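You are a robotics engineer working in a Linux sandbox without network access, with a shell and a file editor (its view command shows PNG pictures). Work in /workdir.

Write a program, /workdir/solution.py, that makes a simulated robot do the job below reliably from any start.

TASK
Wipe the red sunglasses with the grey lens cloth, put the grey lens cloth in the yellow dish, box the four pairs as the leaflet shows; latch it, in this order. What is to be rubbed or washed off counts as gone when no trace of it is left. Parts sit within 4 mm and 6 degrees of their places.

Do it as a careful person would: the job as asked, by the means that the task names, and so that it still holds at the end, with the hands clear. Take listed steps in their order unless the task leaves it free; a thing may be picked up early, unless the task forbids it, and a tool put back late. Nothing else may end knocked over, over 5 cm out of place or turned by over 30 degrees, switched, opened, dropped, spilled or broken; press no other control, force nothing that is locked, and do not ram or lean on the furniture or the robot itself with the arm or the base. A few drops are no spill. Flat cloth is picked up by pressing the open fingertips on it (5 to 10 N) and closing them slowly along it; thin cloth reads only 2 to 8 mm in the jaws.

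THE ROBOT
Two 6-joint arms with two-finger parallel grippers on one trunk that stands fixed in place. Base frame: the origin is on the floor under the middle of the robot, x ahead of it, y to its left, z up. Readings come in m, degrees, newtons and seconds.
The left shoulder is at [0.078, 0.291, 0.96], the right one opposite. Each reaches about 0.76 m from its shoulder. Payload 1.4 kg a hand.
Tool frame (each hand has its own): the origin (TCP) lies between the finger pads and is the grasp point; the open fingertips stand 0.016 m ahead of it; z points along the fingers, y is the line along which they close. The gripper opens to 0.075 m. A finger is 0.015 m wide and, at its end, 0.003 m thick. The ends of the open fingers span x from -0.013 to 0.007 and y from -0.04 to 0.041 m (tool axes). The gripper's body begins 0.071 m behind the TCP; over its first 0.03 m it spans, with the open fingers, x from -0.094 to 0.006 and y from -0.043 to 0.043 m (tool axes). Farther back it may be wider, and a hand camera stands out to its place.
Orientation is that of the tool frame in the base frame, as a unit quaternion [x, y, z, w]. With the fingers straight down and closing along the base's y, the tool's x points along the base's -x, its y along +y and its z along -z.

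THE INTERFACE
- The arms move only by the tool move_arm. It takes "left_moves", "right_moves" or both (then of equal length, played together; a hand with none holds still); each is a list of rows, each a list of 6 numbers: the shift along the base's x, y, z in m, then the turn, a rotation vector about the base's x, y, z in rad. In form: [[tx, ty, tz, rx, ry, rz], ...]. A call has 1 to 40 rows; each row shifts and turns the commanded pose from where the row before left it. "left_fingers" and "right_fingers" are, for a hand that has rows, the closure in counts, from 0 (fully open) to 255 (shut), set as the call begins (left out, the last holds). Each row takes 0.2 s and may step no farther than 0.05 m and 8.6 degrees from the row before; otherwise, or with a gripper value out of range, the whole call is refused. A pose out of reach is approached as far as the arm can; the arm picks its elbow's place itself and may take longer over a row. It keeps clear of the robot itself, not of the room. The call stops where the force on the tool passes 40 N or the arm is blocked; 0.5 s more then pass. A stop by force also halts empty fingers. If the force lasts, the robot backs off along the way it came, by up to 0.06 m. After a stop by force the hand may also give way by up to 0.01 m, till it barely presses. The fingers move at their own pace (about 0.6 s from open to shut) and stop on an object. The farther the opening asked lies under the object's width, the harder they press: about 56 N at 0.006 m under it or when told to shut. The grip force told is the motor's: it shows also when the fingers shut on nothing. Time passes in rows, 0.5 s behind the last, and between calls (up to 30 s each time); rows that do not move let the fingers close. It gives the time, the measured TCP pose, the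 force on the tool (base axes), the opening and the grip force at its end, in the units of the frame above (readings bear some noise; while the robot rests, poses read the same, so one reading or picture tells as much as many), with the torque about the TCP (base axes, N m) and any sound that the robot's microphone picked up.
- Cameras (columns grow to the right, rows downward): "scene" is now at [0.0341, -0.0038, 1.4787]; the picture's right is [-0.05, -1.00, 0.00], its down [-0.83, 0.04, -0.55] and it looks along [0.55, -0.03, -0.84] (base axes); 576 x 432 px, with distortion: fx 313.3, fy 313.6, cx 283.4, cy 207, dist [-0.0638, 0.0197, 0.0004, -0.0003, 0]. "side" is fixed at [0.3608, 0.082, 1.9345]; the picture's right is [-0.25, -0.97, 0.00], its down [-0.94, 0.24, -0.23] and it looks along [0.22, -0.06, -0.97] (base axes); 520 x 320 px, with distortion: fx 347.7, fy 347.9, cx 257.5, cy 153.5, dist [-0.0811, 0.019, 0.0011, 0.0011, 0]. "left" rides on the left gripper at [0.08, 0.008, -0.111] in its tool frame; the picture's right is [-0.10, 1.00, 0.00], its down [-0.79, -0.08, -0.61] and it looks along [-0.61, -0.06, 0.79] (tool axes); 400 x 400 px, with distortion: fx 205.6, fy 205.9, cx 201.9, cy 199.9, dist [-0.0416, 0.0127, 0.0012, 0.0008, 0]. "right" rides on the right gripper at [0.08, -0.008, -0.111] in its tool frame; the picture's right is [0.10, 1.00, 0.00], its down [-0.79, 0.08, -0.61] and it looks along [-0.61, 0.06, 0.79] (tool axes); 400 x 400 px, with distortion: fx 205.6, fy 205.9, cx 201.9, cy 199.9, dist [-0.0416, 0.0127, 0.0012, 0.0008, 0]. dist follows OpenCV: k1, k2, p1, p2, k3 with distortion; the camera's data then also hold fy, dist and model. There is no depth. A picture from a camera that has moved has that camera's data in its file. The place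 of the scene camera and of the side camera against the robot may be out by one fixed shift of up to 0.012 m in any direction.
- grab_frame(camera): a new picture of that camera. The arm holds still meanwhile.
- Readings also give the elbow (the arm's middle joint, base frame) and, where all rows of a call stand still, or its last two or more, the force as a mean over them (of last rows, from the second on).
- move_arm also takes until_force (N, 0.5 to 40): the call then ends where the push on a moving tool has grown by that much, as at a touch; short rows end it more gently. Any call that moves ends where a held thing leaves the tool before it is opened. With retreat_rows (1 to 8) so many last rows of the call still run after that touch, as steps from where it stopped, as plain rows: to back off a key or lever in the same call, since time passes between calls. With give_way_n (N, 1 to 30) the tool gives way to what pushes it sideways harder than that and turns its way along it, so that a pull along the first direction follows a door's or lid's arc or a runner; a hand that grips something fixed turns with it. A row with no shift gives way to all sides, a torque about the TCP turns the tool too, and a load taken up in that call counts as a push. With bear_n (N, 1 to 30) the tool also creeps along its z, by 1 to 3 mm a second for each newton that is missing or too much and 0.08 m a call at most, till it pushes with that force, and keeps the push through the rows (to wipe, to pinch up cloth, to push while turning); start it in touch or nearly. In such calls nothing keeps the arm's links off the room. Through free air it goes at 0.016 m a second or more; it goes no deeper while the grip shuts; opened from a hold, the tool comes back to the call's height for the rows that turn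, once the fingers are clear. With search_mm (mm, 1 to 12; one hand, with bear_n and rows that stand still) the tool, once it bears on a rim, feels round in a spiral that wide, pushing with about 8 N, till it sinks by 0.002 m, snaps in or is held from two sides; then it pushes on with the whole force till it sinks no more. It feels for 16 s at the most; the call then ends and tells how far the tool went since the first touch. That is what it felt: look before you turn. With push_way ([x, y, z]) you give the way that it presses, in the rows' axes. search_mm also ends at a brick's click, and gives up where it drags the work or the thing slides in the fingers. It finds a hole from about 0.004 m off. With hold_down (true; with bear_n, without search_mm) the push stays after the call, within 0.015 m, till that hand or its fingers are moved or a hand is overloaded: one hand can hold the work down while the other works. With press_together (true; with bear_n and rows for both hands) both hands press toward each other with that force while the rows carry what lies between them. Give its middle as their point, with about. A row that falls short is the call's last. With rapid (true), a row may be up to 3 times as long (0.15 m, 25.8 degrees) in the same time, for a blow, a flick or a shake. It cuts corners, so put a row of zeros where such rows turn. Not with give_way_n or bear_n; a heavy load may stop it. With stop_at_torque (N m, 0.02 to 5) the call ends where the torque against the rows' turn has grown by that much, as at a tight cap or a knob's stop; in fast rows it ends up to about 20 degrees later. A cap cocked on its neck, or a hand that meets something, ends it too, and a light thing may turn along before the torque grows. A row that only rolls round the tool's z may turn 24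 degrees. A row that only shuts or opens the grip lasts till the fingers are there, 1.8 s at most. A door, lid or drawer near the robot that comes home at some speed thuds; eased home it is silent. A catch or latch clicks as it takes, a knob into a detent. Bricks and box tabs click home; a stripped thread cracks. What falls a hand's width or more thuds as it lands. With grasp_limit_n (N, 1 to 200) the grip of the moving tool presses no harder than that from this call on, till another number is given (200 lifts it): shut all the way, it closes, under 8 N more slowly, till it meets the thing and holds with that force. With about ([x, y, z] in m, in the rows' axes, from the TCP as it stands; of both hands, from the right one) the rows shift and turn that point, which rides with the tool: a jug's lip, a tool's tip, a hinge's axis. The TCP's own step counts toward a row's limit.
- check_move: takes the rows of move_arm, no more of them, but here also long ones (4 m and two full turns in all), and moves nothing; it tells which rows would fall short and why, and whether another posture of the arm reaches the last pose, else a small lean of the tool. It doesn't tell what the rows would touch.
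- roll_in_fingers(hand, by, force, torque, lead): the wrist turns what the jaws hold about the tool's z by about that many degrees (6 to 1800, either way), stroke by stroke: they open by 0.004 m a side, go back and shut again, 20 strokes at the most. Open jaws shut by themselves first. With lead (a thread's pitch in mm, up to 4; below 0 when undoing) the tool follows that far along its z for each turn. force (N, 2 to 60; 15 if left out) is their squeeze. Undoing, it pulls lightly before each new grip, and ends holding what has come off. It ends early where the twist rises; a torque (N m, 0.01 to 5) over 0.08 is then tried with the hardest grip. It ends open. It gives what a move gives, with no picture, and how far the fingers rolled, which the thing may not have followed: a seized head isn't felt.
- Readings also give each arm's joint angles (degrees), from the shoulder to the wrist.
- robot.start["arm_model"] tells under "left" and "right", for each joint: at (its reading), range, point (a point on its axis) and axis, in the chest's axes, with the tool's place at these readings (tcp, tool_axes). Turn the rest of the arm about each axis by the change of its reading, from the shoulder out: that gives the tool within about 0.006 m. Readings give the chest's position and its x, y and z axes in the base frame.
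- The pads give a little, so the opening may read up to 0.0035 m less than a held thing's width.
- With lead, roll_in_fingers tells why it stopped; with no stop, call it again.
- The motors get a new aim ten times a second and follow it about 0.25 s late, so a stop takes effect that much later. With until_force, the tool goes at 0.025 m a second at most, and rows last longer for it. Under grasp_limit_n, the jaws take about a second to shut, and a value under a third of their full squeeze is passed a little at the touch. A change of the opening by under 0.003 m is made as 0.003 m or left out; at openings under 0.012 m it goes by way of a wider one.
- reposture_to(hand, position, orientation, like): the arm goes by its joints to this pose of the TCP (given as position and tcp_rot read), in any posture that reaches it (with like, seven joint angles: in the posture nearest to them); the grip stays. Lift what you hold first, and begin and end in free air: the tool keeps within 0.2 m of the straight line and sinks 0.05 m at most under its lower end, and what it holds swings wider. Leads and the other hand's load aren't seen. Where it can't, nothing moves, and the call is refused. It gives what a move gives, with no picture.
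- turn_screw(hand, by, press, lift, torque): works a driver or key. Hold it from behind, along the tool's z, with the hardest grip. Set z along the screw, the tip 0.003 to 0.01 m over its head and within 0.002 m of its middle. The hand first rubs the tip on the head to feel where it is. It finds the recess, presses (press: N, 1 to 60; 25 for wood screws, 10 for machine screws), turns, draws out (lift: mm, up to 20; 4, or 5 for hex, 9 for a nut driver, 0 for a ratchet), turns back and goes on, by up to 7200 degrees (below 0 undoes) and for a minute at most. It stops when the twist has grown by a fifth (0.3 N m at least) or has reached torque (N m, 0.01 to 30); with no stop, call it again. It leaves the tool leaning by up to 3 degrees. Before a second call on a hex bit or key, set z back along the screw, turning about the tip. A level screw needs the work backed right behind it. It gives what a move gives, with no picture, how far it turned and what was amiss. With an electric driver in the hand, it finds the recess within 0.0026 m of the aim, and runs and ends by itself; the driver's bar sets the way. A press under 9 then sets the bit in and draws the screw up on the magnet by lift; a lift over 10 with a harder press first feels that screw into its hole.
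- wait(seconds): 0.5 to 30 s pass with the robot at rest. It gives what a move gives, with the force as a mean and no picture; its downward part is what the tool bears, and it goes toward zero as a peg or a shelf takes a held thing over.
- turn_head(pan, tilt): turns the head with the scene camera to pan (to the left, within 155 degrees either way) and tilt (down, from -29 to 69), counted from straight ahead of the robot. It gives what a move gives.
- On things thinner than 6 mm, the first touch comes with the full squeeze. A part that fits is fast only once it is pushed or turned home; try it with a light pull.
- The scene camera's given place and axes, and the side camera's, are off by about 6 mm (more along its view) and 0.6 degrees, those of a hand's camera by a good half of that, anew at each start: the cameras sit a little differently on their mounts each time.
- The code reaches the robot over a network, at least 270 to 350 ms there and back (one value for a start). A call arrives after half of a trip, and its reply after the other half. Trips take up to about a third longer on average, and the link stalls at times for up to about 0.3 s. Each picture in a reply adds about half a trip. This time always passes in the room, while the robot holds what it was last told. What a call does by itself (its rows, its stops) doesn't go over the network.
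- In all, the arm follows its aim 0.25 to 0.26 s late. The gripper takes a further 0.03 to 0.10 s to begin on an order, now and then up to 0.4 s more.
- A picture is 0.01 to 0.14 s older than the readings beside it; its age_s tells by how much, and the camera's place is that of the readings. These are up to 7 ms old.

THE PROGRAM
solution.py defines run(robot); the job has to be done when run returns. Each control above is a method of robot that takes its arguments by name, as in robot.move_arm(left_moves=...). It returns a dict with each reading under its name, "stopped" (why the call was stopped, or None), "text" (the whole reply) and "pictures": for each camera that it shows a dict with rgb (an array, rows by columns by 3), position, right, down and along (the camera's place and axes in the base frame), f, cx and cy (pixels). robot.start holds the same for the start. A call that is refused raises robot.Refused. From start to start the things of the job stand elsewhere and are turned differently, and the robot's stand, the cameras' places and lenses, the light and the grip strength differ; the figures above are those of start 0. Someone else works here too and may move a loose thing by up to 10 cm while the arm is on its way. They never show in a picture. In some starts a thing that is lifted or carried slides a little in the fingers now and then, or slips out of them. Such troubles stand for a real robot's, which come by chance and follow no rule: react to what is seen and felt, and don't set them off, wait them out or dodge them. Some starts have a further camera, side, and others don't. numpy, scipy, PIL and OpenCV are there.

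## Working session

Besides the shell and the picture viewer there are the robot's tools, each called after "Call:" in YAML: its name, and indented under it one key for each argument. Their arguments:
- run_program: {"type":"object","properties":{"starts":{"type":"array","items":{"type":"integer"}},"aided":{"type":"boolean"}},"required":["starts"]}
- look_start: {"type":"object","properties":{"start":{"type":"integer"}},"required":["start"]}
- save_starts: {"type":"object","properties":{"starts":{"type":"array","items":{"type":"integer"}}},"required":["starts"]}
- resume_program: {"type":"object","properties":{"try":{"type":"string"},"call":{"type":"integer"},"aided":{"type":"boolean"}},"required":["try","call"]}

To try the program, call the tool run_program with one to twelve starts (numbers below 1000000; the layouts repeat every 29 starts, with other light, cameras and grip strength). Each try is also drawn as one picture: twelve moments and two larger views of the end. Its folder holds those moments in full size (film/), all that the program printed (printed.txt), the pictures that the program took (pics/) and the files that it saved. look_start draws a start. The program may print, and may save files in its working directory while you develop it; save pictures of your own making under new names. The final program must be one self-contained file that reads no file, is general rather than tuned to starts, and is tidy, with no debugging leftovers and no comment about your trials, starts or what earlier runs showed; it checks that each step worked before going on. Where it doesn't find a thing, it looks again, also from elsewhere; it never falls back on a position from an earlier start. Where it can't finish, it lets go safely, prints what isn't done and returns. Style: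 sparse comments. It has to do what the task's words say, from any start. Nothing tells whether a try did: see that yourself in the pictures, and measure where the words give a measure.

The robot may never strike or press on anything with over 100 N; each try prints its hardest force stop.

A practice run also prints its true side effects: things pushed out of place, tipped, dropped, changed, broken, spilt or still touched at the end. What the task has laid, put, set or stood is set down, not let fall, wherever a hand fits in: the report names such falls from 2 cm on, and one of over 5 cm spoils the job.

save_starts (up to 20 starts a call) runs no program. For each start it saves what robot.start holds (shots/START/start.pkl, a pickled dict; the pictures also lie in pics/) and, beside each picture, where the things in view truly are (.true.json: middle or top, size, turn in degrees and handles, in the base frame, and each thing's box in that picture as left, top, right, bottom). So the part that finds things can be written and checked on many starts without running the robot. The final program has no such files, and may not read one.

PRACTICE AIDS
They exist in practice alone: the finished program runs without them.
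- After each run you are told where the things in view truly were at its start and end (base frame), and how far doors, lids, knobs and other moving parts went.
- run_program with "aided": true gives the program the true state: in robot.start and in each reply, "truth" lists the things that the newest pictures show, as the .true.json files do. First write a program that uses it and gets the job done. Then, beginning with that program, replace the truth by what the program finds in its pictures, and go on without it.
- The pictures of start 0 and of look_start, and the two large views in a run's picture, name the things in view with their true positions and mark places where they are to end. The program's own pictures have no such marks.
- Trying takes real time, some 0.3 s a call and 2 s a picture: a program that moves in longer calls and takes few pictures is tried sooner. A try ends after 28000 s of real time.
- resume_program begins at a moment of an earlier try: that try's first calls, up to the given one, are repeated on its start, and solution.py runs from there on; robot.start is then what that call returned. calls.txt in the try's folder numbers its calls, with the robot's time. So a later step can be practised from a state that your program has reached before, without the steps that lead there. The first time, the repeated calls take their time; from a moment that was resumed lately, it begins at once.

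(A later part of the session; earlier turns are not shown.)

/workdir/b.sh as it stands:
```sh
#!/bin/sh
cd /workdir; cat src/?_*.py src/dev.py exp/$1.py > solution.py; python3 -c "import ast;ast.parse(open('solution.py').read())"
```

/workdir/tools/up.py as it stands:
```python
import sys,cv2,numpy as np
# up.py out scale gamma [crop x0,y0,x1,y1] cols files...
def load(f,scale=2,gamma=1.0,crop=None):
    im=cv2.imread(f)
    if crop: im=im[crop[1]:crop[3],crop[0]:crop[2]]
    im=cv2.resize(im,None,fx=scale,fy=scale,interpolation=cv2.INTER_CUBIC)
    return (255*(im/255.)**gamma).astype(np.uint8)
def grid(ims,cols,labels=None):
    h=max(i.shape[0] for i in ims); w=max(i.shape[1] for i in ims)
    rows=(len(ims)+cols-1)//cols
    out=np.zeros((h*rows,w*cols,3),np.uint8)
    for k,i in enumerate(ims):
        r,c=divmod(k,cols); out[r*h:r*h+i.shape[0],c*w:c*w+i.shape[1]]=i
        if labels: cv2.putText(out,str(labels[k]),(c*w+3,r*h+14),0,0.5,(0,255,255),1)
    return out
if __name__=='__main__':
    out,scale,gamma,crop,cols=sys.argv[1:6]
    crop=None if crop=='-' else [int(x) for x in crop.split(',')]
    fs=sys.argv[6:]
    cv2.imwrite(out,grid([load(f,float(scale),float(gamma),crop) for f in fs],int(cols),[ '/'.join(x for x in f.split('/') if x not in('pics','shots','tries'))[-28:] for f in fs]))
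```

Call:
run_program:
  starts: [14,15,18,25,26,27,28,45]

```text
start 14: the program ran to its end; ended at 802 s after 334 calls; force stops 0; side effects: none; picture: runs/047_start14/film.png
truly, at the start (base frame, m): red sunglasses middle [0.426, 0.145, 0.776], turned -90.0 degrees; dish top [0.686, 0.169, 0.754], turned -90.0 degrees; green sunglasses middle [0.426, -0.245, 0.776], turned -90.0 degrees; orange sunglasses middle [0.423, 0.315, 0.775], turned -90.0 degrees; white sunglasses middle [0.426, -0.42, 0.776], turned -90.0 degrees; red sunglasses left temple middle [0.515, 0.07, 0.775], turned to 0.0 degrees (shut 84.0, open 0.0); red sunglasses right temple middle [0.515, 0.22, 0.775], turned to 0.0 degrees (shut 88.0, open 0.0); white sunglasses left temple middle [0.515, -0.495, 0.775], turned to 0.0 degrees (shut 84.0, open 0.0); sunglasses box middle [0.487, -0.05, 0.769], turned -90.0 degrees; white sunglasses right temple middle [0.515, -0.345, 0.775], turned to 0.0 degrees (shut 88.0, open 0.0); padded display board middle [0.487, -0.05, 0.751], turned -90.0 degrees; green sunglasses left temple middle [0.515, -0.32, 0.776], turned to 0.0 degrees (shut 84.0, open 0.0); brass clasp middle [0.63, -0.05, 0.991], turned to 90.0 degrees (shut 0.0, open 90.0); sunglasses box lid middle [0.623, -0.05, 0.877], turned to 100.0 degrees (shut 0.0, open 100.0); orange sunglasses right temple middle [0.51, 0.379, 0.776], turned to 0.0 degrees (shut 88.0, open 0.0); green sunglasses right temple middle [0.515, -0.17, 0.776], turned to 0.0 degrees (shut 88.0, open 0.0)
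truly, at the end (base frame, m): red sunglasses middle [0.411, -0.051, 0.782], turned -89.0 degrees; dish top [0.686, 0.169, 0.754], turned -90.0 degrees; green sunglasses middle [0.548, -0.051, 0.782], turned -91.0 degrees; white sunglasses middle [0.457, -0.049, 0.782], turned -91.0 degrees; brass clasp middle [0.388, -0.05, 0.778], turned to -0.0 degrees (shut 0.0, open 90.0); sunglasses box lid middle [0.486, -0.05, 0.807], turned to -0.0 degrees (shut 0.0, open 100.0); sunglasses box middle [0.486, -0.05, 0.769], turned -90.0 degrees; padded display board middle [0.487, -0.05, 0.751], turned -90.0 degrees
truly, parts that move: red sunglasses left temple turns from 84 (shut) to 0 (open) degrees: 0 at the start, 0 to 83.5 on the way, 83.5 at the end; red sunglasses right temple turns from 88 (shut) to 0 (open) degrees: 0 at the start, 0 to 88.5 on the way, 88.5 at the end; white sunglasses left temple turns from 84 (shut) to 0 (open) degrees: 0 at the start, 0 to 83.5 on the way, 83.5 at the end; white sunglasses right temple turns from 88 (shut) to 0 (open) degrees: 0 at the start, 0 to 88.5 on the way, 88.5 at the end; green sunglasses left temple turns from 84 (shut) to 0 (open) degrees: 0 at the start, 0 to 83.5 on the way, 83.5 at the end; brass clasp turns from 0 (shut) to 90 (open) degrees: 90 at the start, -0 to 90 on the way, -0 at the end; sunglasses box lid turns from 0 (shut) to 100 (open) degrees: 100 at the start, -0 to 100 on the way, -0 at the end; orange sunglasses right temple turns from 88 (shut) to 0 (open) degrees: 0 at the start, 0 to 88.5 on the way, 88.5 at the end
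All steps are done.

start 15: the program ran to its end; ended at 917 s after 393 calls; force stops 0; side effects: none; picture: runs/047_start15/film.png
truly, at the start (base frame, m): red sunglasses middle [0.376, 0.095, 0.776], turned -90.0 degrees; dish top [0.636, 0.119, 0.754], turned -90.0 degrees; green sunglasses middle [0.376, -0.295, 0.776], turned -90.0 degrees; orange sunglasses middle [0.373, 0.265, 0.775], turned -90.0 degrees; white sunglasses middle [0.376, -0.47, 0.776], turned -90.0 degrees; red sunglasses right temple middle [0.465, 0.17, 0.775], turned to 0.0 degrees (shut 88.0, open 0.0); red sunglasses left temple middle [0.465, 0.02, 0.775], turned to 0.0 degrees (shut 84.0, open 0.0); orange sunglasses left temple middle [0.46, 0.201, 0.776], turned to 0.0 degrees (shut 84.0, open 0.0); green sunglasses right temple middle [0.465, -0.22, 0.776], turned to 0.0 degrees (shut 88.0, open 0.0); sunglasses box middle [0.437, -0.1, 0.769], turned -90.0 degrees; brass clasp middle [0.58, -0.1, 0.991], turned to 90.0 degrees (shut 0.0, open 90.0); padded display board middle [0.437, -0.1, 0.751], turned -90.0 degrees; sunglasses box lid middle [0.573, -0.1, 0.877], turned to 100.0 degrees (shut 0.0, open 100.0); orange sunglasses right temple middle [0.46, 0.329, 0.776], turned to 0.0 degrees (shut 88.0, open 0.0); green sunglasses left temple middle [0.465, -0.37, 0.776], turned to 0.0 degrees (shut 84.0, open 0.0); white sunglasses right temple middle [0.465, -0.395, 0.775], turned to 0.0 degrees (shut 88.0, open 0.0)
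truly, at the end (base frame, m): dish top [0.636, 0.119, 0.754], turned -90.0 degrees; green sunglasses middle [0.499, -0.101, 0.782], turned -89.0 degrees; white sunglasses middle [0.41, -0.099, 0.782], turned -91.0 degrees; brass clasp middle [0.338, -0.1, 0.778], turned to 1.5 degrees (shut 0.0, open 90.0); sunglasses box lid middle [0.437, -0.1, 0.807], turned to -0.0 degrees (shut 0.0, open 100.0); sunglasses box middle [0.437, -0.1, 0.769], turned -90.0 degrees; padded display board middle [0.437, -0.1, 0.751], turned -90.0 degrees; green sunglasses right temple middle [0.506, -0.106, 0.782], turned to 88.5 degrees (shut 88.0, open 0.0); spray cap middle [0.675, -0.359, 0.848], turned -110.0 degrees; spray pump middle [0.675, -0.359, 0.799], turned -110.0 degrees; spray bottle middle [0.675, -0.359, 0.791], turned -110.0 degrees
truly, parts that move: red sunglasses right temple turns from 88 (shut) to 0 (open) degrees: 0 at the start, 0 to 88.5 on the way, 88.5 at the end; red sunglasses left temple turns from 84 (shut) to 0 (open) degrees: 0 at the start, 0 to 83.5 on the way, 83.5 at the end; orange sunglasses left temple turns from 84 (shut) to 0 (open) degrees: 0 at the start, 0 to 83.5 on the way, 83.3 at the end; green sunglasses right temple turns from 88 (shut) to 0 (open) degrees: 0 at the start, 0 to 88.5 on the way, 88.5 at the end; brass clasp turns from 0 (shut) to 90 (open) degrees: 90 at the start, 1.5 to 90 on the way, 1.5 at the end; sunglasses box lid turns from 0 (shut) to 100 (open) degrees: 100 at the start, -0 to 100 on the way, -0 at the end; orange sunglasses right temple turns from 88 (shut) to 0 (open) degrees: 0 at the start, 0 to 88.5 on the way, 88.5 at the end; green sunglasses left temple turns from 84 (shut) to 0 (open) degrees: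 0 at the start, 0 to 83.5 on the way, 83.5 at the end
All steps are done.

start 18: the program ran to its end; ended at 732 s after 298 calls; force stops 0; side effects: none; picture: runs/047_start18/film.png
truly, at the start (base frame, m): red sunglasses middle [0.426, 0.195, 0.776], turned -90.0 degrees; dish top [0.686, 0.219, 0.754], turned -90.0 degrees; green sunglasses middle [0.426, -0.195, 0.776], turned -90.0 degrees; orange sunglasses middle [0.423, 0.365, 0.775], turned -90.0 degrees; white sunglasses middle [0.426, -0.37, 0.776], turned -90.0 degrees; red sunglasses left temple middle [0.515, 0.12, 0.775], turned to 0.0 degrees (shut 84.0, open 0.0); sunglasses box middle [0.487, 0.0, 0.769], turned -90.0 degrees; white sunglasses left temple middle [0.515, -0.445, 0.775], turned to 0.0 degrees (shut 84.0, open 0.0); orange sunglasses left temple middle [0.51, 0.301, 0.776], turned to 0.0 degrees (shut 84.0, open 0.0); padded display board middle [0.487, 0.0, 0.751], turned -90.0 degrees; white sunglasses right temple middle [0.515, -0.295, 0.775], turned to 0.0 degrees (shut 88.0, open 0.0); green sunglasses left temple middle [0.515, -0.27, 0.776], turned to 0.0 degrees (shut 84.0, open 0.0); brass clasp middle [0.63, 0.0, 0.991], turned to 90.0 degrees (shut 0.0, open 90.0); sunglasses box lid middle [0.623, 0.0, 0.877], turned to 100.0 degrees (shut 0.0, open 100.0); green sunglasses right temple middle [0.515, -0.12, 0.776], turned to 0.0 degrees (shut 88.0, open 0.0); orange sunglasses right temple middle [0.51, 0.429, 0.776], turned to 0.0 degrees (shut 88.0, open 0.0)
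truly, at the end (base frame, m): red sunglasses middle [0.411, 0.0, 0.782], turned -90.0 degrees; dish top [0.686, 0.219, 0.754], turned -90.0 degrees; green sunglasses middle [0.549, 0.002, 0.782], turned -90.0 degrees; orange sunglasses middle [0.502, -0.002, 0.781], turned -91.0 degrees; white sunglasses middle [0.458, 0.001, 0.782], turned -90.0 degrees; brass clasp middle [0.388, 0.0, 0.778], turned to 0.0 degrees (shut 0.0, open 90.0); sunglasses box lid middle [0.487, 0.0, 0.807], turned to -0.0 degrees (shut 0.0, open 100.0)
truly, parts that move: red sunglasses left temple turns from 84 (shut) to 0 (open) degrees: 0 at the start, 0 to 83.5 on the way, 83.5 at the end; white sunglasses left temple turns from 84 (shut) to 0 (open) degrees: 0 at the start, 0 to 83.5 on the way, 83.5 at the end; orange sunglasses left temple turns from 84 (shut) to 0 (open) degrees: 0 at the start, 0 to 83.5 on the way, 83.3 at the end; white sunglasses right temple turns from 88 (shut) to 0 (open) degrees: 0 at the start, 0 to 88.5 on the way, 88.5 at the end; green sunglasses left temple turns from 84 (shut) to 0 (open) degrees: 0 at the start, 0 to 83.5 on the way, 83.5 at the end; brass clasp turns from 0 (shut) to 90 (open) degrees: 90 at the start, -0 to 90 on the way, 0 at the end; sunglasses box lid turns from 0 (shut) to 100 (open) degrees: 100 at the start, -0 to 100 on the way, -0 at the end; green sunglasses right temple turns from 88 (shut) to 0 (open) degrees: 0 at the start, 0 to 88.5 on the way, 88.5 at the end
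All steps are done.

start 25: the program ran to its end; ended at 828 s after 357 calls; force stops 0; side effects: none; picture: runs/047_start25/film.png
truly, at the start (base frame, m): red sunglasses middle [0.426, 0.195, 0.776], turned -90.0 degrees; dish top [0.686, 0.219, 0.754], turned -90.0 degrees; green sunglasses middle [0.426, -0.195, 0.776], turned -90.0 degrees; orange sunglasses middle [0.423, 0.365, 0.775], turned -90.0 degrees; white sunglasses middle [0.426, -0.37, 0.776], turned -90.0 degrees; red sunglasses right temple middle [0.515, 0.27, 0.775], turned to 0.0 degrees (shut 88.0, open 0.0); orange sunglasses left temple middle [0.51, 0.301, 0.776], turned to 0.0 degrees (shut 84.0, open 0.0); sunglasses box middle [0.487, 0.0, 0.769], turned -90.0 degrees; padded display board middle [0.487, 0.0, 0.751], turned -90.0 degrees; red sunglasses left temple middle [0.515, 0.12, 0.775], turned to 0.0 degrees (shut 84.0, open 0.0); green sunglasses right temple middle [0.515, -0.12, 0.776], turned to 0.0 degrees (shut 88.0, open 0.0); orange sunglasses right temple middle [0.51, 0.429, 0.776], turned to 0.0 degrees (shut 88.0, open 0.0); brass clasp middle [0.63, 0.0, 0.991], turned to 90.0 degrees (shut 0.0, open 90.0); sunglasses box lid middle [0.623, 0.0, 0.877], turned to 100.0 degrees (shut 0.0, open 100.0); green sunglasses left temple middle [0.515, -0.27, 0.776], turned to 0.0 degrees (shut 84.0, open 0.0); white sunglasses right temple middle [0.515, -0.295, 0.775], turned to 0.0 degrees (shut 88.0, open 0.0)
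truly, at the end (base frame, m): red sunglasses middle [0.412, -0.002, 0.782], turned -89.0 degrees; dish top [0.686, 0.219, 0.754], turned -90.0 degrees; green sunglasses middle [0.548, 0.0, 0.782], turned -91.0 degrees; white sunglasses middle [0.457, 0.001, 0.782], turned -89.0 degrees; brass clasp middle [0.388, 0.0, 0.778], turned to -0.0 degrees (shut 0.0, open 90.0); white sunglasses left temple middle [0.472, 0.006, 0.781], turned to 83.5 degrees (shut 84.0, open 0.0); sunglasses box lid middle [0.487, 0.0, 0.807], turned to -0.0 degrees (shut 0.0, open 100.0)
truly, parts that move: red sunglasses right temple turns from 88 (shut) to 0 (open) degrees: 0 at the start, 0 to 88.5 on the way, 88.5 at the end; orange sunglasses left temple turns from 84 (shut) to 0 (open) degrees: 0 at the start, 0 to 83.5 on the way, 83.3 at the end; red sunglasses left temple turns from 84 (shut) to 0 (open) degrees: 0 at the start, 0 to 83.5 on the way, 83.5 at the end; green sunglasses right temple turns from 88 (shut) to 0 (open) degrees: 0 at the start, 0 to 88.5 on the way, 88.5 at the end; orange sunglasses right temple turns from 88 (shut) to 0 (open) degrees: 0 at the start, 0 to 88.5 on the way, 88.5 at the end; brass clasp turns from 0 (shut) to 90 (open) degrees: 90 at the start, -0 to 90 on the way, -0 at the end; sunglasses box lid turns from 0 (shut) to 100 (open) degrees: 100 at the start, -0 to 100 on the way, -0 at the end; green sunglasses left temple turns from 84 (shut) to 0 (open) degrees: 0 at the start, 0 to 83.5 on the way, 83.5 at the end
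All steps are done.

start 26: the program ran to its end; ended at 805 s after 341 calls; force stops 0; side effects: none; picture: runs/047_start26/film.png
truly, at the start (base frame, m): red sunglasses middle [0.426, 0.195, 0.776], turned -90.0 degrees; dish top [0.686, 0.219, 0.754], turned -90.0 degrees; green sunglasses middle [0.426, -0.195, 0.776], turned -90.0 degrees; orange sunglasses middle [0.423, 0.365, 0.775], turned -90.0 degrees; white sunglasses middle [0.426, -0.37, 0.776], turned -90.0 degrees; white sunglasses left temple middle [0.515, -0.445, 0.775], turned to 0.0 degrees (shut 84.0, open 0.0); red sunglasses left temple middle [0.515, 0.12, 0.775], turned to 0.0 degrees (shut 84.0, open 0.0); white sunglasses right temple middle [0.515, -0.295, 0.775], turned to 0.0 degrees (shut 88.0, open 0.0); green sunglasses left temple middle [0.515, -0.27, 0.776], turned to 0.0 degrees (shut 84.0, open 0.0); sunglasses box middle [0.487, 0.0, 0.769], turned -90.0 degrees; padded display board middle [0.487, 0.0, 0.751], turned -90.0 degrees; brass clasp middle [0.63, 0.0, 0.991], turned to 90.0 degrees (shut 0.0, open 90.0); sunglasses box lid middle [0.623, 0.0, 0.877], turned to 100.0 degrees (shut 0.0, open 100.0); orange sunglasses right temple middle [0.51, 0.429, 0.776], turned to 0.0 degrees (shut 88.0, open 0.0); green sunglasses right temple middle [0.515, -0.12, 0.776], turned to 0.0 degrees (shut 88.0, open 0.0)
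truly, at the end (base frame, m): red sunglasses middle [0.41, 0.0, 0.782], turned -89.0 degrees; dish top [0.686, 0.219, 0.754], turned -90.0 degrees; green sunglasses middle [0.547, 0.002, 0.782], turned -90.0 degrees; orange sunglasses middle [0.503, 0.0, 0.781], turned -90.0 degrees; white sunglasses middle [0.457, 0.001, 0.782], turned -90.0 degrees; brass clasp middle [0.388, 0.0, 0.778], turned to -0.0 degrees (shut 0.0, open 90.0); sunglasses box lid middle [0.487, 0.0, 0.807], turned to -0.0 degrees (shut 0.0, open 100.0)
truly, parts that move: white sunglasses left temple turns from 84 (shut) to 0 (open) degrees: 0 at the start, 0 to 83.5 on the way, 83.5 at the end; red sunglasses left temple turns from 84 (shut) to 0 (open) degrees: 0 at the start, 0 to 83.5 on the way, 83.5 at the end; white sunglasses right temple turns from 88 (shut) to 0 (open) degrees: 0 at the start, 0 to 88.5 on the way, 88.5 at the end; green sunglasses left temple turns from 84 (shut) to 0 (open) degrees: 0 at the start, 0 to 83.5 on the way, 83.5 at the end; brass clasp turns from 0 (shut) to 90 (open) degrees: 90 at the start, -0 to 90 on the way, -0 at the end; sunglasses box lid turns from 0 (shut) to 100 (open) degrees: 100 at the start, -0 to 100 on the way, -0 at the end; orange sunglasses right temple turns from 88 (shut) to 0 (open) degrees: 0 at the start, 0 to 88.5 on the way, 88.5 at the end; green sunglasses right temple turns from 88 (shut) to 0 (open) degrees: 0 at the start, 0 to 88.5 on the way, 88.5 at the end
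Setback: the green pair doesn't show in the hand
All steps are done.

start 27: the program ran to its end; ended at 763 s after 308 calls; force stops 0; side effects: none; picture: runs/047_start27/film.png
truly, at the start (base frame, m): red sunglasses middle [0.426, 0.195, 0.776], turned -90.0 degrees; dish top [0.686, 0.219, 0.754], turned -90.0 degrees; green sunglasses middle [0.426, -0.195, 0.776], turned -90.0 degrees; orange sunglasses middle [0.423, 0.365, 0.775], turned -90.0 degrees; white sunglasses middle [0.426, -0.37, 0.776], turned -90.0 degrees; red sunglasses right temple middle [0.515, 0.27, 0.775], turned to 0.0 degrees (shut 88.0, open 0.0); orange sunglasses left temple middle [0.51, 0.301, 0.776], turned to 0.0 degrees (shut 84.0, open 0.0); white sunglasses left temple middle [0.515, -0.445, 0.775], turned to 0.0 degrees (shut 84.0, open 0.0); red sunglasses left temple middle [0.515, 0.12, 0.775], turned to 0.0 degrees (shut 84.0, open 0.0); white sunglasses right temple middle [0.515, -0.295, 0.775], turned to 0.0 degrees (shut 88.0, open 0.0); green sunglasses left temple middle [0.515, -0.27, 0.776], turned to 0.0 degrees (shut 84.0, open 0.0); orange sunglasses right temple middle [0.51, 0.429, 0.776], turned to 0.0 degrees (shut 88.0, open 0.0); sunglasses box middle [0.487, 0.0, 0.769], turned -90.0 degrees; padded display board middle [0.487, 0.0, 0.751], turned -90.0 degrees; brass clasp middle [0.63, 0.0, 0.991], turned to 90.0 degrees (shut 0.0, open 90.0); sunglasses box lid middle [0.623, 0.0, 0.877], turned to 100.0 degrees (shut 0.0, open 100.0)
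truly, at the end (base frame, m): red sunglasses middle [0.41, -0.001, 0.782], turned -90.0 degrees; dish top [0.686, 0.219, 0.754], turned -90.0 degrees; green sunglasses middle [0.548, 0.001, 0.782], turned -91.0 degrees; white sunglasses middle [0.458, 0.0, 0.782], turned -89.0 degrees; brass clasp middle [0.388, 0.0, 0.778], turned to -0.0 degrees (shut 0.0, open 90.0); sunglasses box lid middle [0.487, 0.0, 0.807], turned to -0.0 degrees (shut 0.0, open 100.0)
truly, parts that move: red sunglasses right temple turns from 88 (shut) to 0 (open) degrees: 0 at the start, 0 to 88.5 on the way, 88.5 at the end; orange sunglasses left temple turns from 84 (shut) to 0 (open) degrees: 0 at the start, 0 to 83.5 on the way, 83.3 at the end; white sunglasses left temple turns from 84 (shut) to 0 (open) degrees: 0 at the start, 0 to 83.5 on the way, 83.5 at the end; red sunglasses left temple turns from 84 (shut) to 0 (open) degrees: 0 at the start, 0 to 83.5 on the way, 83.5 at the end; white sunglasses right temple turns from 88 (shut) to 0 (open) degrees: 0 at the start, 0 to 88.5 on the way, 88.5 at the end; green sunglasses left temple turns from 84 (shut) to 0 (open) degrees: 0 at the start, 0 to 83.5 on the way, 83.5 at the end; orange sunglasses right temple turns from 88 (shut) to 0 (open) degrees: 0 at the start, 0 to 88.5 on the way, 88.5 at the end; brass clasp turns from 0 (shut) to 90 (open) degrees: 90 at the start, -0 to 90 on the way, -0 at the end
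All steps are done.

start 28: the program ran to its end; ended at 752 s after 308 calls; force stops 0; side effects: none; picture: runs/047_start28/film.png
truly, at the start (base frame, m): red sunglasses middle [0.426, 0.195, 0.776], turned -90.0 degrees; dish top [0.686, 0.219, 0.754], turned -90.0 degrees; green sunglasses middle [0.426, -0.195, 0.776], turned -90.0 degrees; orange sunglasses middle [0.423, 0.365, 0.775], turned -90.0 degrees; white sunglasses middle [0.426, -0.37, 0.776], turned -90.0 degrees; red sunglasses left temple middle [0.515, 0.12, 0.775], turned to 0.0 degrees (shut 84.0, open 0.0); sunglasses box middle [0.487, 0.0, 0.769], turned -90.0 degrees; orange sunglasses left temple middle [0.51, 0.301, 0.776], turned to 0.0 degrees (shut 84.0, open 0.0); white sunglasses left temple middle [0.515, -0.445, 0.775], turned to 0.0 degrees (shut 84.0, open 0.0); padded display board middle [0.487, 0.0, 0.751], turned -90.0 degrees; white sunglasses right temple middle [0.515, -0.295, 0.775], turned to 0.0 degrees (shut 88.0, open 0.0); green sunglasses left temple middle [0.515, -0.27, 0.776], turned to 0.0 degrees (shut 84.0, open 0.0); brass clasp middle [0.63, 0.0, 0.991], turned to 90.0 degrees (shut 0.0, open 90.0); sunglasses box lid middle [0.623, 0.0, 0.877], turned to 100.0 degrees (shut 0.0, open 100.0); green sunglasses right temple middle [0.515, -0.12, 0.776], turned to 0.0 degrees (shut 88.0, open 0.0); orange sunglasses right temple middle [0.51, 0.429, 0.776], turned to 0.0 degrees (shut 88.0, open 0.0)
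truly, at the end (base frame, m): red sunglasses middle [0.41, 0.0, 0.782], turned -90.0 degrees; dish top [0.686, 0.219, 0.754], turned -90.0 degrees; green sunglasses middle [0.549, 0.001, 0.782], turned -92.0 degrees; orange sunglasses middle [0.5, 0.0, 0.781], turned -91.0 degrees; white sunglasses middle [0.457, 0.001, 0.782], turned -90.0 degrees; brass clasp middle [0.388, 0.0, 0.778], turned to 0.0 degrees (shut 0.0, open 90.0); sunglasses box lid middle [0.487, 0.0, 0.807], turned to -0.0 degrees (shut 0.0, open 100.0)
truly, parts that move: red sunglasses left temple turns from 84 (shut) to 0 (open) degrees: 0 at the start, 0 to 83.5 on the way, 83.5 at the end; orange sunglasses left temple turns from 84 (shut) to 0 (open) degrees: 0 at the start, 0 to 83.5 on the way, 83.3 at the end; white sunglasses left temple turns from 84 (shut) to 0 (open) degrees: 0 at the start, 0 to 83.5 on the way, 83.5 at the end; white sunglasses right temple turns from 88 (shut) to 0 (open) degrees: 0 at the start, 0 to 88.5 on the way, 88.5 at the end; green sunglasses left temple turns from 84 (shut) to 0 (open) degrees: 0 at the start, 0 to 83.5 on the way, 83.5 at the end; brass clasp turns from 0 (shut) to 90 (open) degrees: 90 at the start, -0 to 90 on the way, 0 at the end; sunglasses box lid turns from 0 (shut) to 100 (open) degrees: 100 at the start, -0 to 100 on the way, -0 at the end; green sunglasses right temple turns from 88 (shut) to 0 (open) degrees: 0 at the start, 0 to 88.5 on the way, 88.5 at the end
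All steps are done.

start 45: the program ran to its end; ended at 781 s after 329 calls; force stops 0; side effects: none; picture: runs/047_start45/film.png
truly, at the start (base frame, m): red sunglasses middle [0.376, 0.195, 0.776], turned -90.0 degrees; dish top [0.636, 0.219, 0.754], turned -90.0 degrees; green sunglasses middle [0.376, -0.195, 0.776], turned -90.0 degrees; orange sunglasses middle [0.373, 0.365, 0.775], turned -90.0 degrees; white sunglasses middle [0.376, -0.37, 0.776], turned -90.0 degrees; white sunglasses left temple middle [0.465, -0.445, 0.775], turned to 0.0 degrees (shut 84.0, open 0.0); white sunglasses right temple middle [0.465, -0.295, 0.775], turned to 0.0 degrees (shut 88.0, open 0.0); green sunglasses left temple middle [0.465, -0.27, 0.776], turned to 0.0 degrees (shut 84.0, open 0.0); red sunglasses left temple middle [0.465, 0.12, 0.775], turned to 0.0 degrees (shut 84.0, open 0.0); red sunglasses right temple middle [0.465, 0.27, 0.775], turned to 0.0 degrees (shut 88.0, open 0.0); orange sunglasses left temple middle [0.46, 0.301, 0.776], turned to 0.0 degrees (shut 84.0, open 0.0); sunglasses box middle [0.437, 0.0, 0.769], turned -90.0 degrees; brass clasp middle [0.58, 0.0, 0.991], turned to 90.0 degrees (shut 0.0, open 90.0); padded display board middle [0.437, 0.0, 0.751], turned -90.0 degrees; sunglasses box lid middle [0.573, 0.0, 0.877], turned to 100.0 degrees (shut 0.0, open 100.0); orange sunglasses right temple middle [0.46, 0.429, 0.776], turned to 0.0 degrees (shut 88.0, open 0.0)
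truly, at the end (base frame, m): red sunglasses middle [0.361, 0.0, 0.782], turned -90.0 degrees; dish top [0.636, 0.219, 0.754], turned -90.0 degrees; green sunglasses middle [0.497, 0.0, 0.782], turned -90.0 degrees; white sunglasses middle [0.406, 0.002, 0.782], turned -89.0 degrees; brass clasp middle [0.338, 0.0, 0.778], turned to 0.0 degrees (shut 0.0, open 90.0); sunglasses box lid middle [0.436, 0.0, 0.807], turned to -0.0 degrees (shut 0.0, open 100.0); spray cap middle [0.675, -0.259, 0.848], turned -110.0 degrees; spray pump middle [0.675, -0.259, 0.799], turned -110.0 degrees; white sunglasses left temple middle [0.421, 0.007, 0.781], turned to 83.5 degrees (shut 84.0, open 0.0); sunglasses box middle [0.436, 0.0, 0.769], turned -90.0 degrees; spray bottle middle [0.675, -0.259, 0.791], turned -110.0 degrees; padded display board middle [0.437, 0.0, 0.751], turned -90.0 degrees; yellow dish middle [0.636, 0.219, 0.759], turned -90.0 degrees
truly, parts that move: white sunglasses left temple turns from 84 (shut) to 0 (open) degrees: 0 at the start, 0 to 83.5 on the way, 83.5 at the end; white sunglasses right temple turns from 88 (shut) to 0 (open) degrees: 0 at the start, 0 to 88.5 on the way, 88.5 at the end; green sunglasses left temple turns from 84 (shut) to 0 (open) degrees: 0 at the start, 0 to 83.5 on the way, 83.5 at the end; red sunglasses left temple turns from 84 (shut) to 0 (open) degrees: 0 at the start, 0 to 83.5 on the way, 83.5 at the end; red sunglasses right temple turns from 88 (shut) to 0 (open) degrees: 0 at the start, 0 to 88.5 on the way, 88.5 at the end; orange sunglasses left temple turns from 84 (shut) to 0 (open) degrees: 0 at the start, 0 to 83.5 on the way, 83.1 at the end; brass clasp turns from 0 (shut) to 90 (open) degrees: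 90 at the start, -0 to 90 on the way, 0 at the end; sunglasses box lid turns from 0 (shut) to 100 (open) degrees: 100 at the start, -0 to 100 on the way, -0 at the end
All steps are done.
```

```bash
cd /workdir && cp solution.py final_047.py && rm -rf src_047 && cp -r src src_047 && ls runs/047_start15 && ls runs/047_start15/pics | head -5 && ls runs/047_start15/pics | wc -l && sed -n '28,42p' runs/047_start15/calls.txt | cut -c1-260
```

```text
calls.txt
film
film.png
pics
printed.txt
solution.py
000_left.json
000_left.png
000_right.json
000_right.png
000_scene.json
228
28 60.4 s move_arm
29 61.7 s move_arm
30 68.0 s move_arm
31 72.1 s move_arm
32 75.6 s move_arm
33 79.7 s move_arm
34 80.1 s grab_frame
35 85.5 s move_arm
36 85.9 s grab_frame
37 88.0 s move_arm
38 89.9 s move_arm
39 93.2 s move_arm
40 95.8 s move_arm
41 96.2 s grab_frame
42 101.6 s move_arm
```

View /workdir/runs/047_start15/film.png

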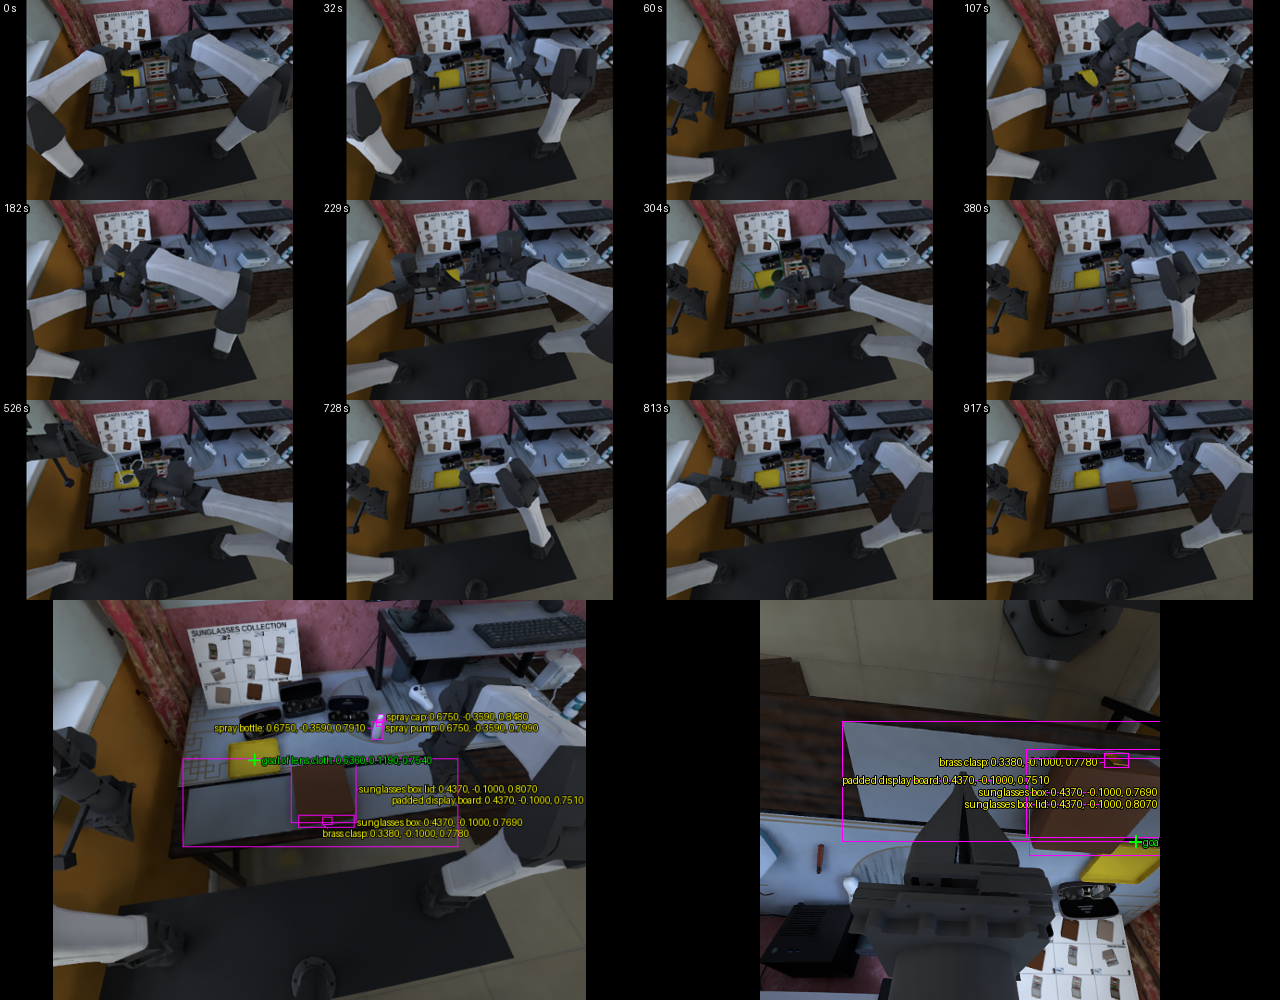

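```bash
cd /workdir && ls runs/047_start15/pics/*.png | sed 's/.*\///' | tr '\n' ' '; echo; grep -n grab runs/047_start15/calls.txt | awk '{printf "%s@%s ", NR, $2}'; cat runs/047_start15/pics/080_*.json | head -c 700
```

```text
000_left.png 000_right.png 000_scene.png 000_side.png 004_scene.png 005_left.png 007_left.png 010_left.png 011_left.png 014_left.png 017_left.png 018_right.png 021_right.png 023_right.png 024_right.png 027_right.png 030_right.png 045_left.png 048_left.png 054_left.png 059_right.png 066_right.png 072_right.png 078_right.png 084_right.png 086_right.png 089_right.png 091_right.png 093_right.png 095_right.png 098_right.png 100_right.png 102_right.png 104_right.png 107_right.png 109_right.png 114_left.png 131_scene.png 133_left.png 142_right.png 145_right.png 158_right.png 162_left.png 167_left.png 171_left.png 177_right.png 179_right.png 182_right.png 184_right.png 186_right.png 199_right.png 202_left.png 204_left.png 211_left.png 215_right.png 219_right.png 224_right.png 229_left.png 231_left.png 234_left.png 236_left.png 238_left.png 245_left.png 249_right.png 251_right.png 256_right.png 260_left.png 264_left.png 268_left.png 274_right.png 276_right.png 278_right.png 280_right.png 283_right.png 291_right.png 293_right.png 296_right.png 298_right.png 305_right.png 307_right.png 309_right.png 311_right.png 319_right.png 321_right.png 325_right.png 331_right.png 333_right.png 335_right.png 337_right.png 339_right.png 348_right.png 350_right.png 353_right.png 355_right.png 361_right.png 363_right.png 365_right.png 367_right.png 376_right.png 379_left.png 381_left.png 386_left.png 390_right.png 394_right.png 398_right.png 404_left.png 406_left.png 408_left.png 410_left.png 417_left.png 420_left.png 428_scene.png 430_left.png 438_left.png 
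1@6.1 2@7.1 3@11.2 4@15.2 5@15.9 6@20.6 7@26.1 8@28.6 9@32.0 10@36.1 11@36.8 12@41.5 13@47.0 14@80.1 15@85.9 16@96.2 17@107.2 18@122.3 19@136.9 20@151.6 21@166.3 22@168.9 23@171.5 24@174.2 25@176.9 26@179.5 27@182.1 28@184.7 29@187.4 30@190.0 31@192.7 32@195.4 33@206.8 34@244.7 35@249.9 36@271.6 37@277.3 38@298.0 39@310.4 40@321.8 41@337.7 42@352.2 43@357.0 44@359.5 45@362.4 46@364.6 47@386.1 48@393.8 49@399.4 50@411.2 51@423.0 52@438.6 53@449.6 54@463.9 55@467.9 56@470.6 57@473.4 58@475.7 59@488.9 60@497.6 61@503.6 62@514.0 63@526.9 64@537.7 65@553.7 66@568.5 67@572.7 68@575.2 69@578.0 70@581.7 71@595.3 72@600.8 73@604.9 74@607.1 75@618.4 76@622.7 77@625.1 78@628.0 79@643.3 80@648.6 81@652.5 82@664.1 83@668.2 84@670.4 85@673.3 86@675.4 87@690.9 88@696.8 89@701.0 90@703.1 91@714.5 92@718.7 93@721.1 94@723.9 95@739.2 96@747.7 97@753.4 98@764.0 99@775.8 100@791.4 101@802.7 102@816.9 103@821.3 104@823.5 105@826.3 106@840.3 107@851.2 108@882.7 109@889.0 110@905.1 cat: 'runs/047_start15/pics/080_*.json': No such file or directory
```

```bash
cd /workdir && python3 tools/up.py /tmp/a.png 1.2 0.7 - 4 $(for n in 283 291 296 298 311 319 339 348 353 367 376 417; do ls runs/047_start15/pics/${n}_*.png; done)
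```

```text
(no output)
```

View /tmp/a.png

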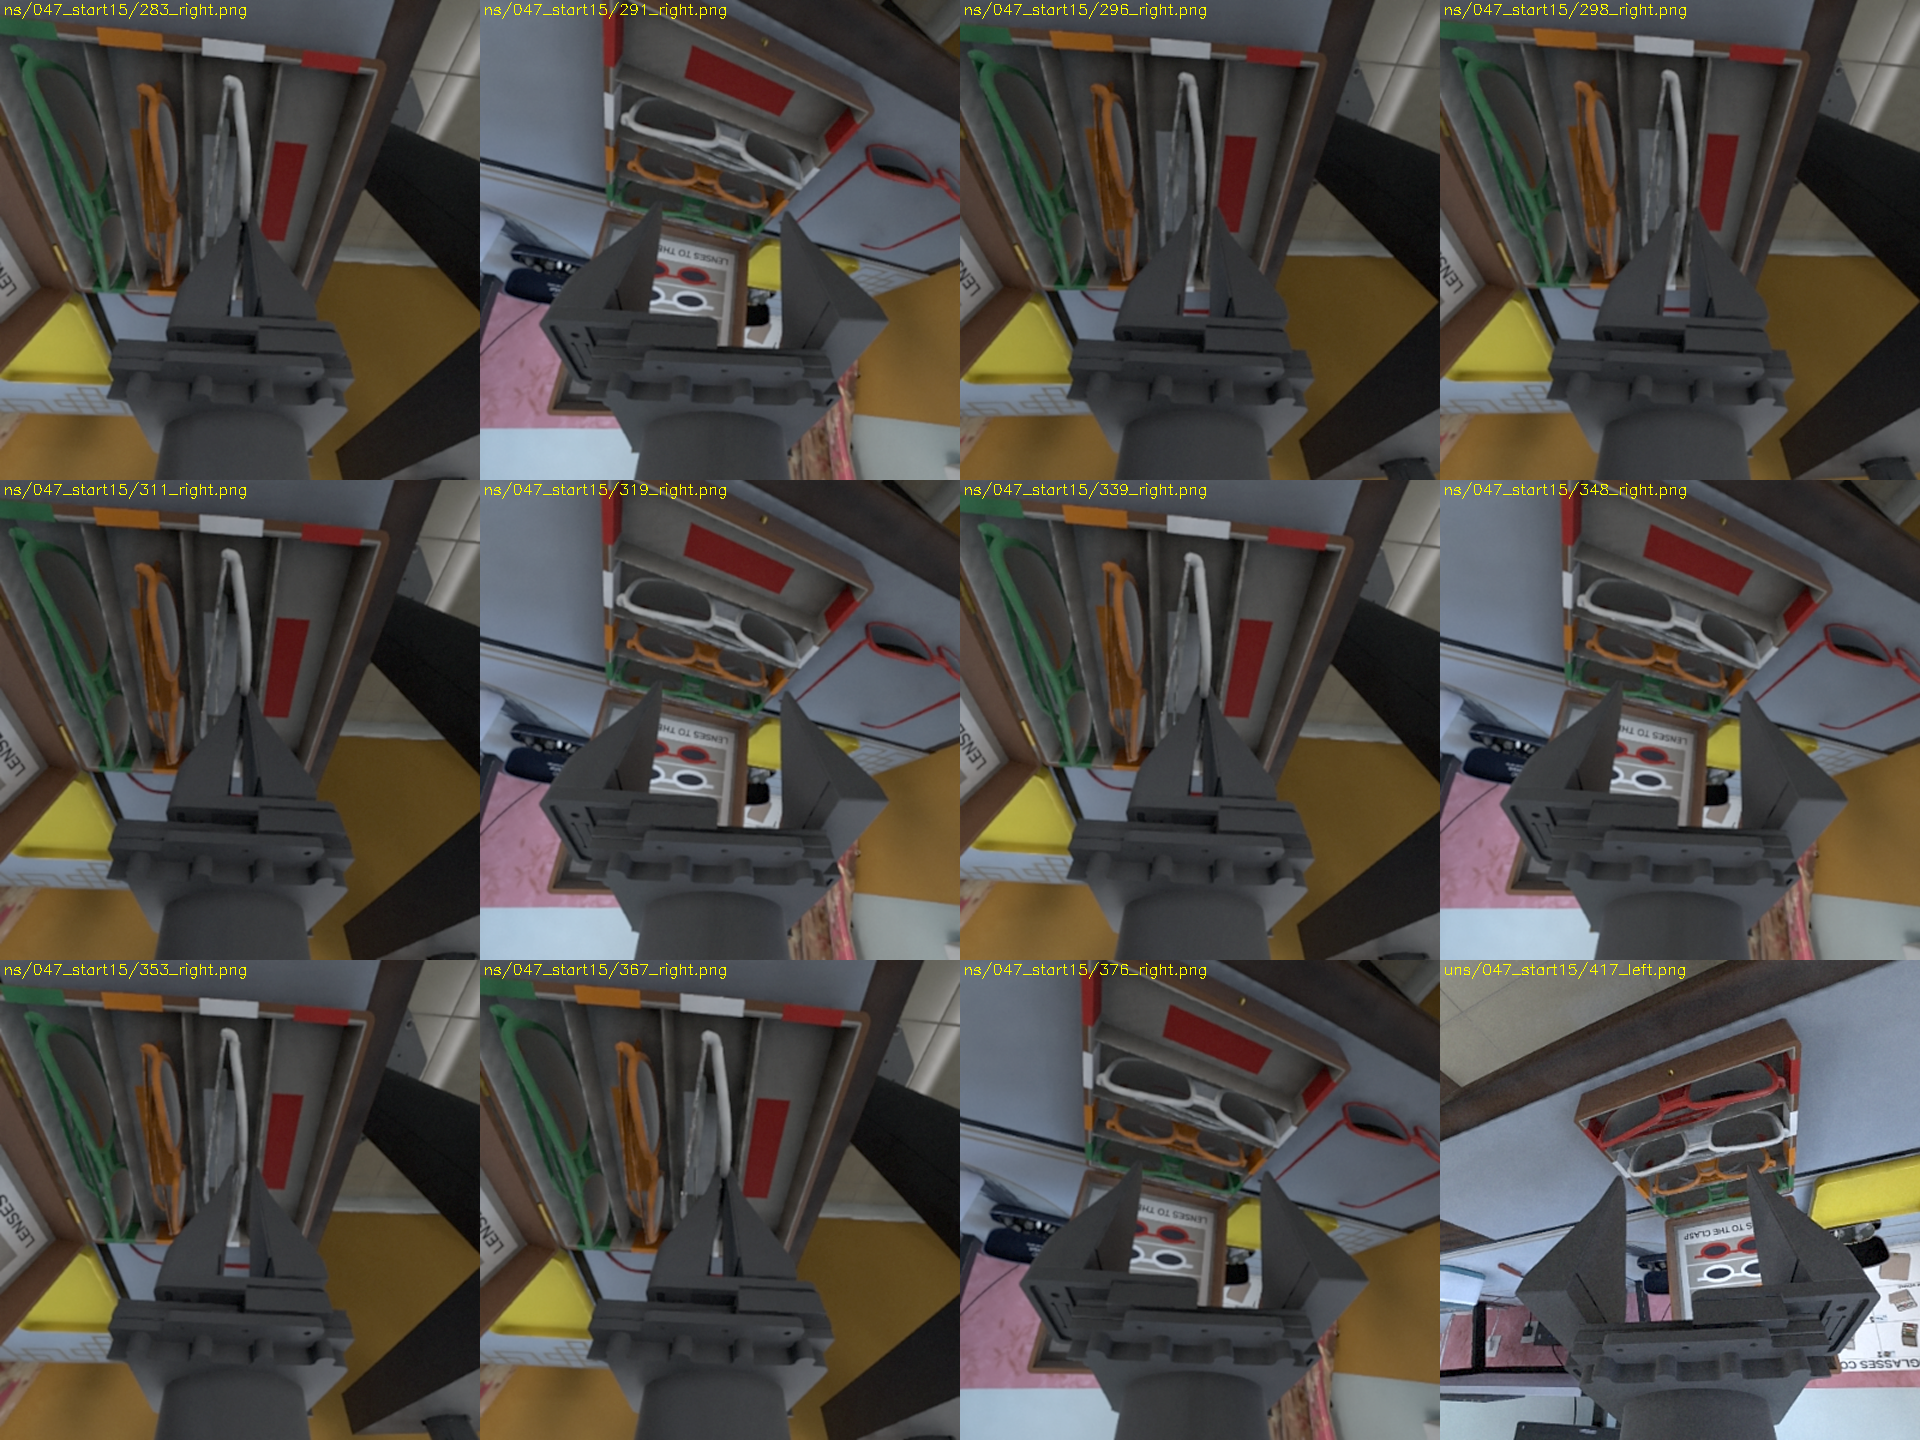

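```bash
cd /workdir && ./b.sh full
```

```text
(no output)
```

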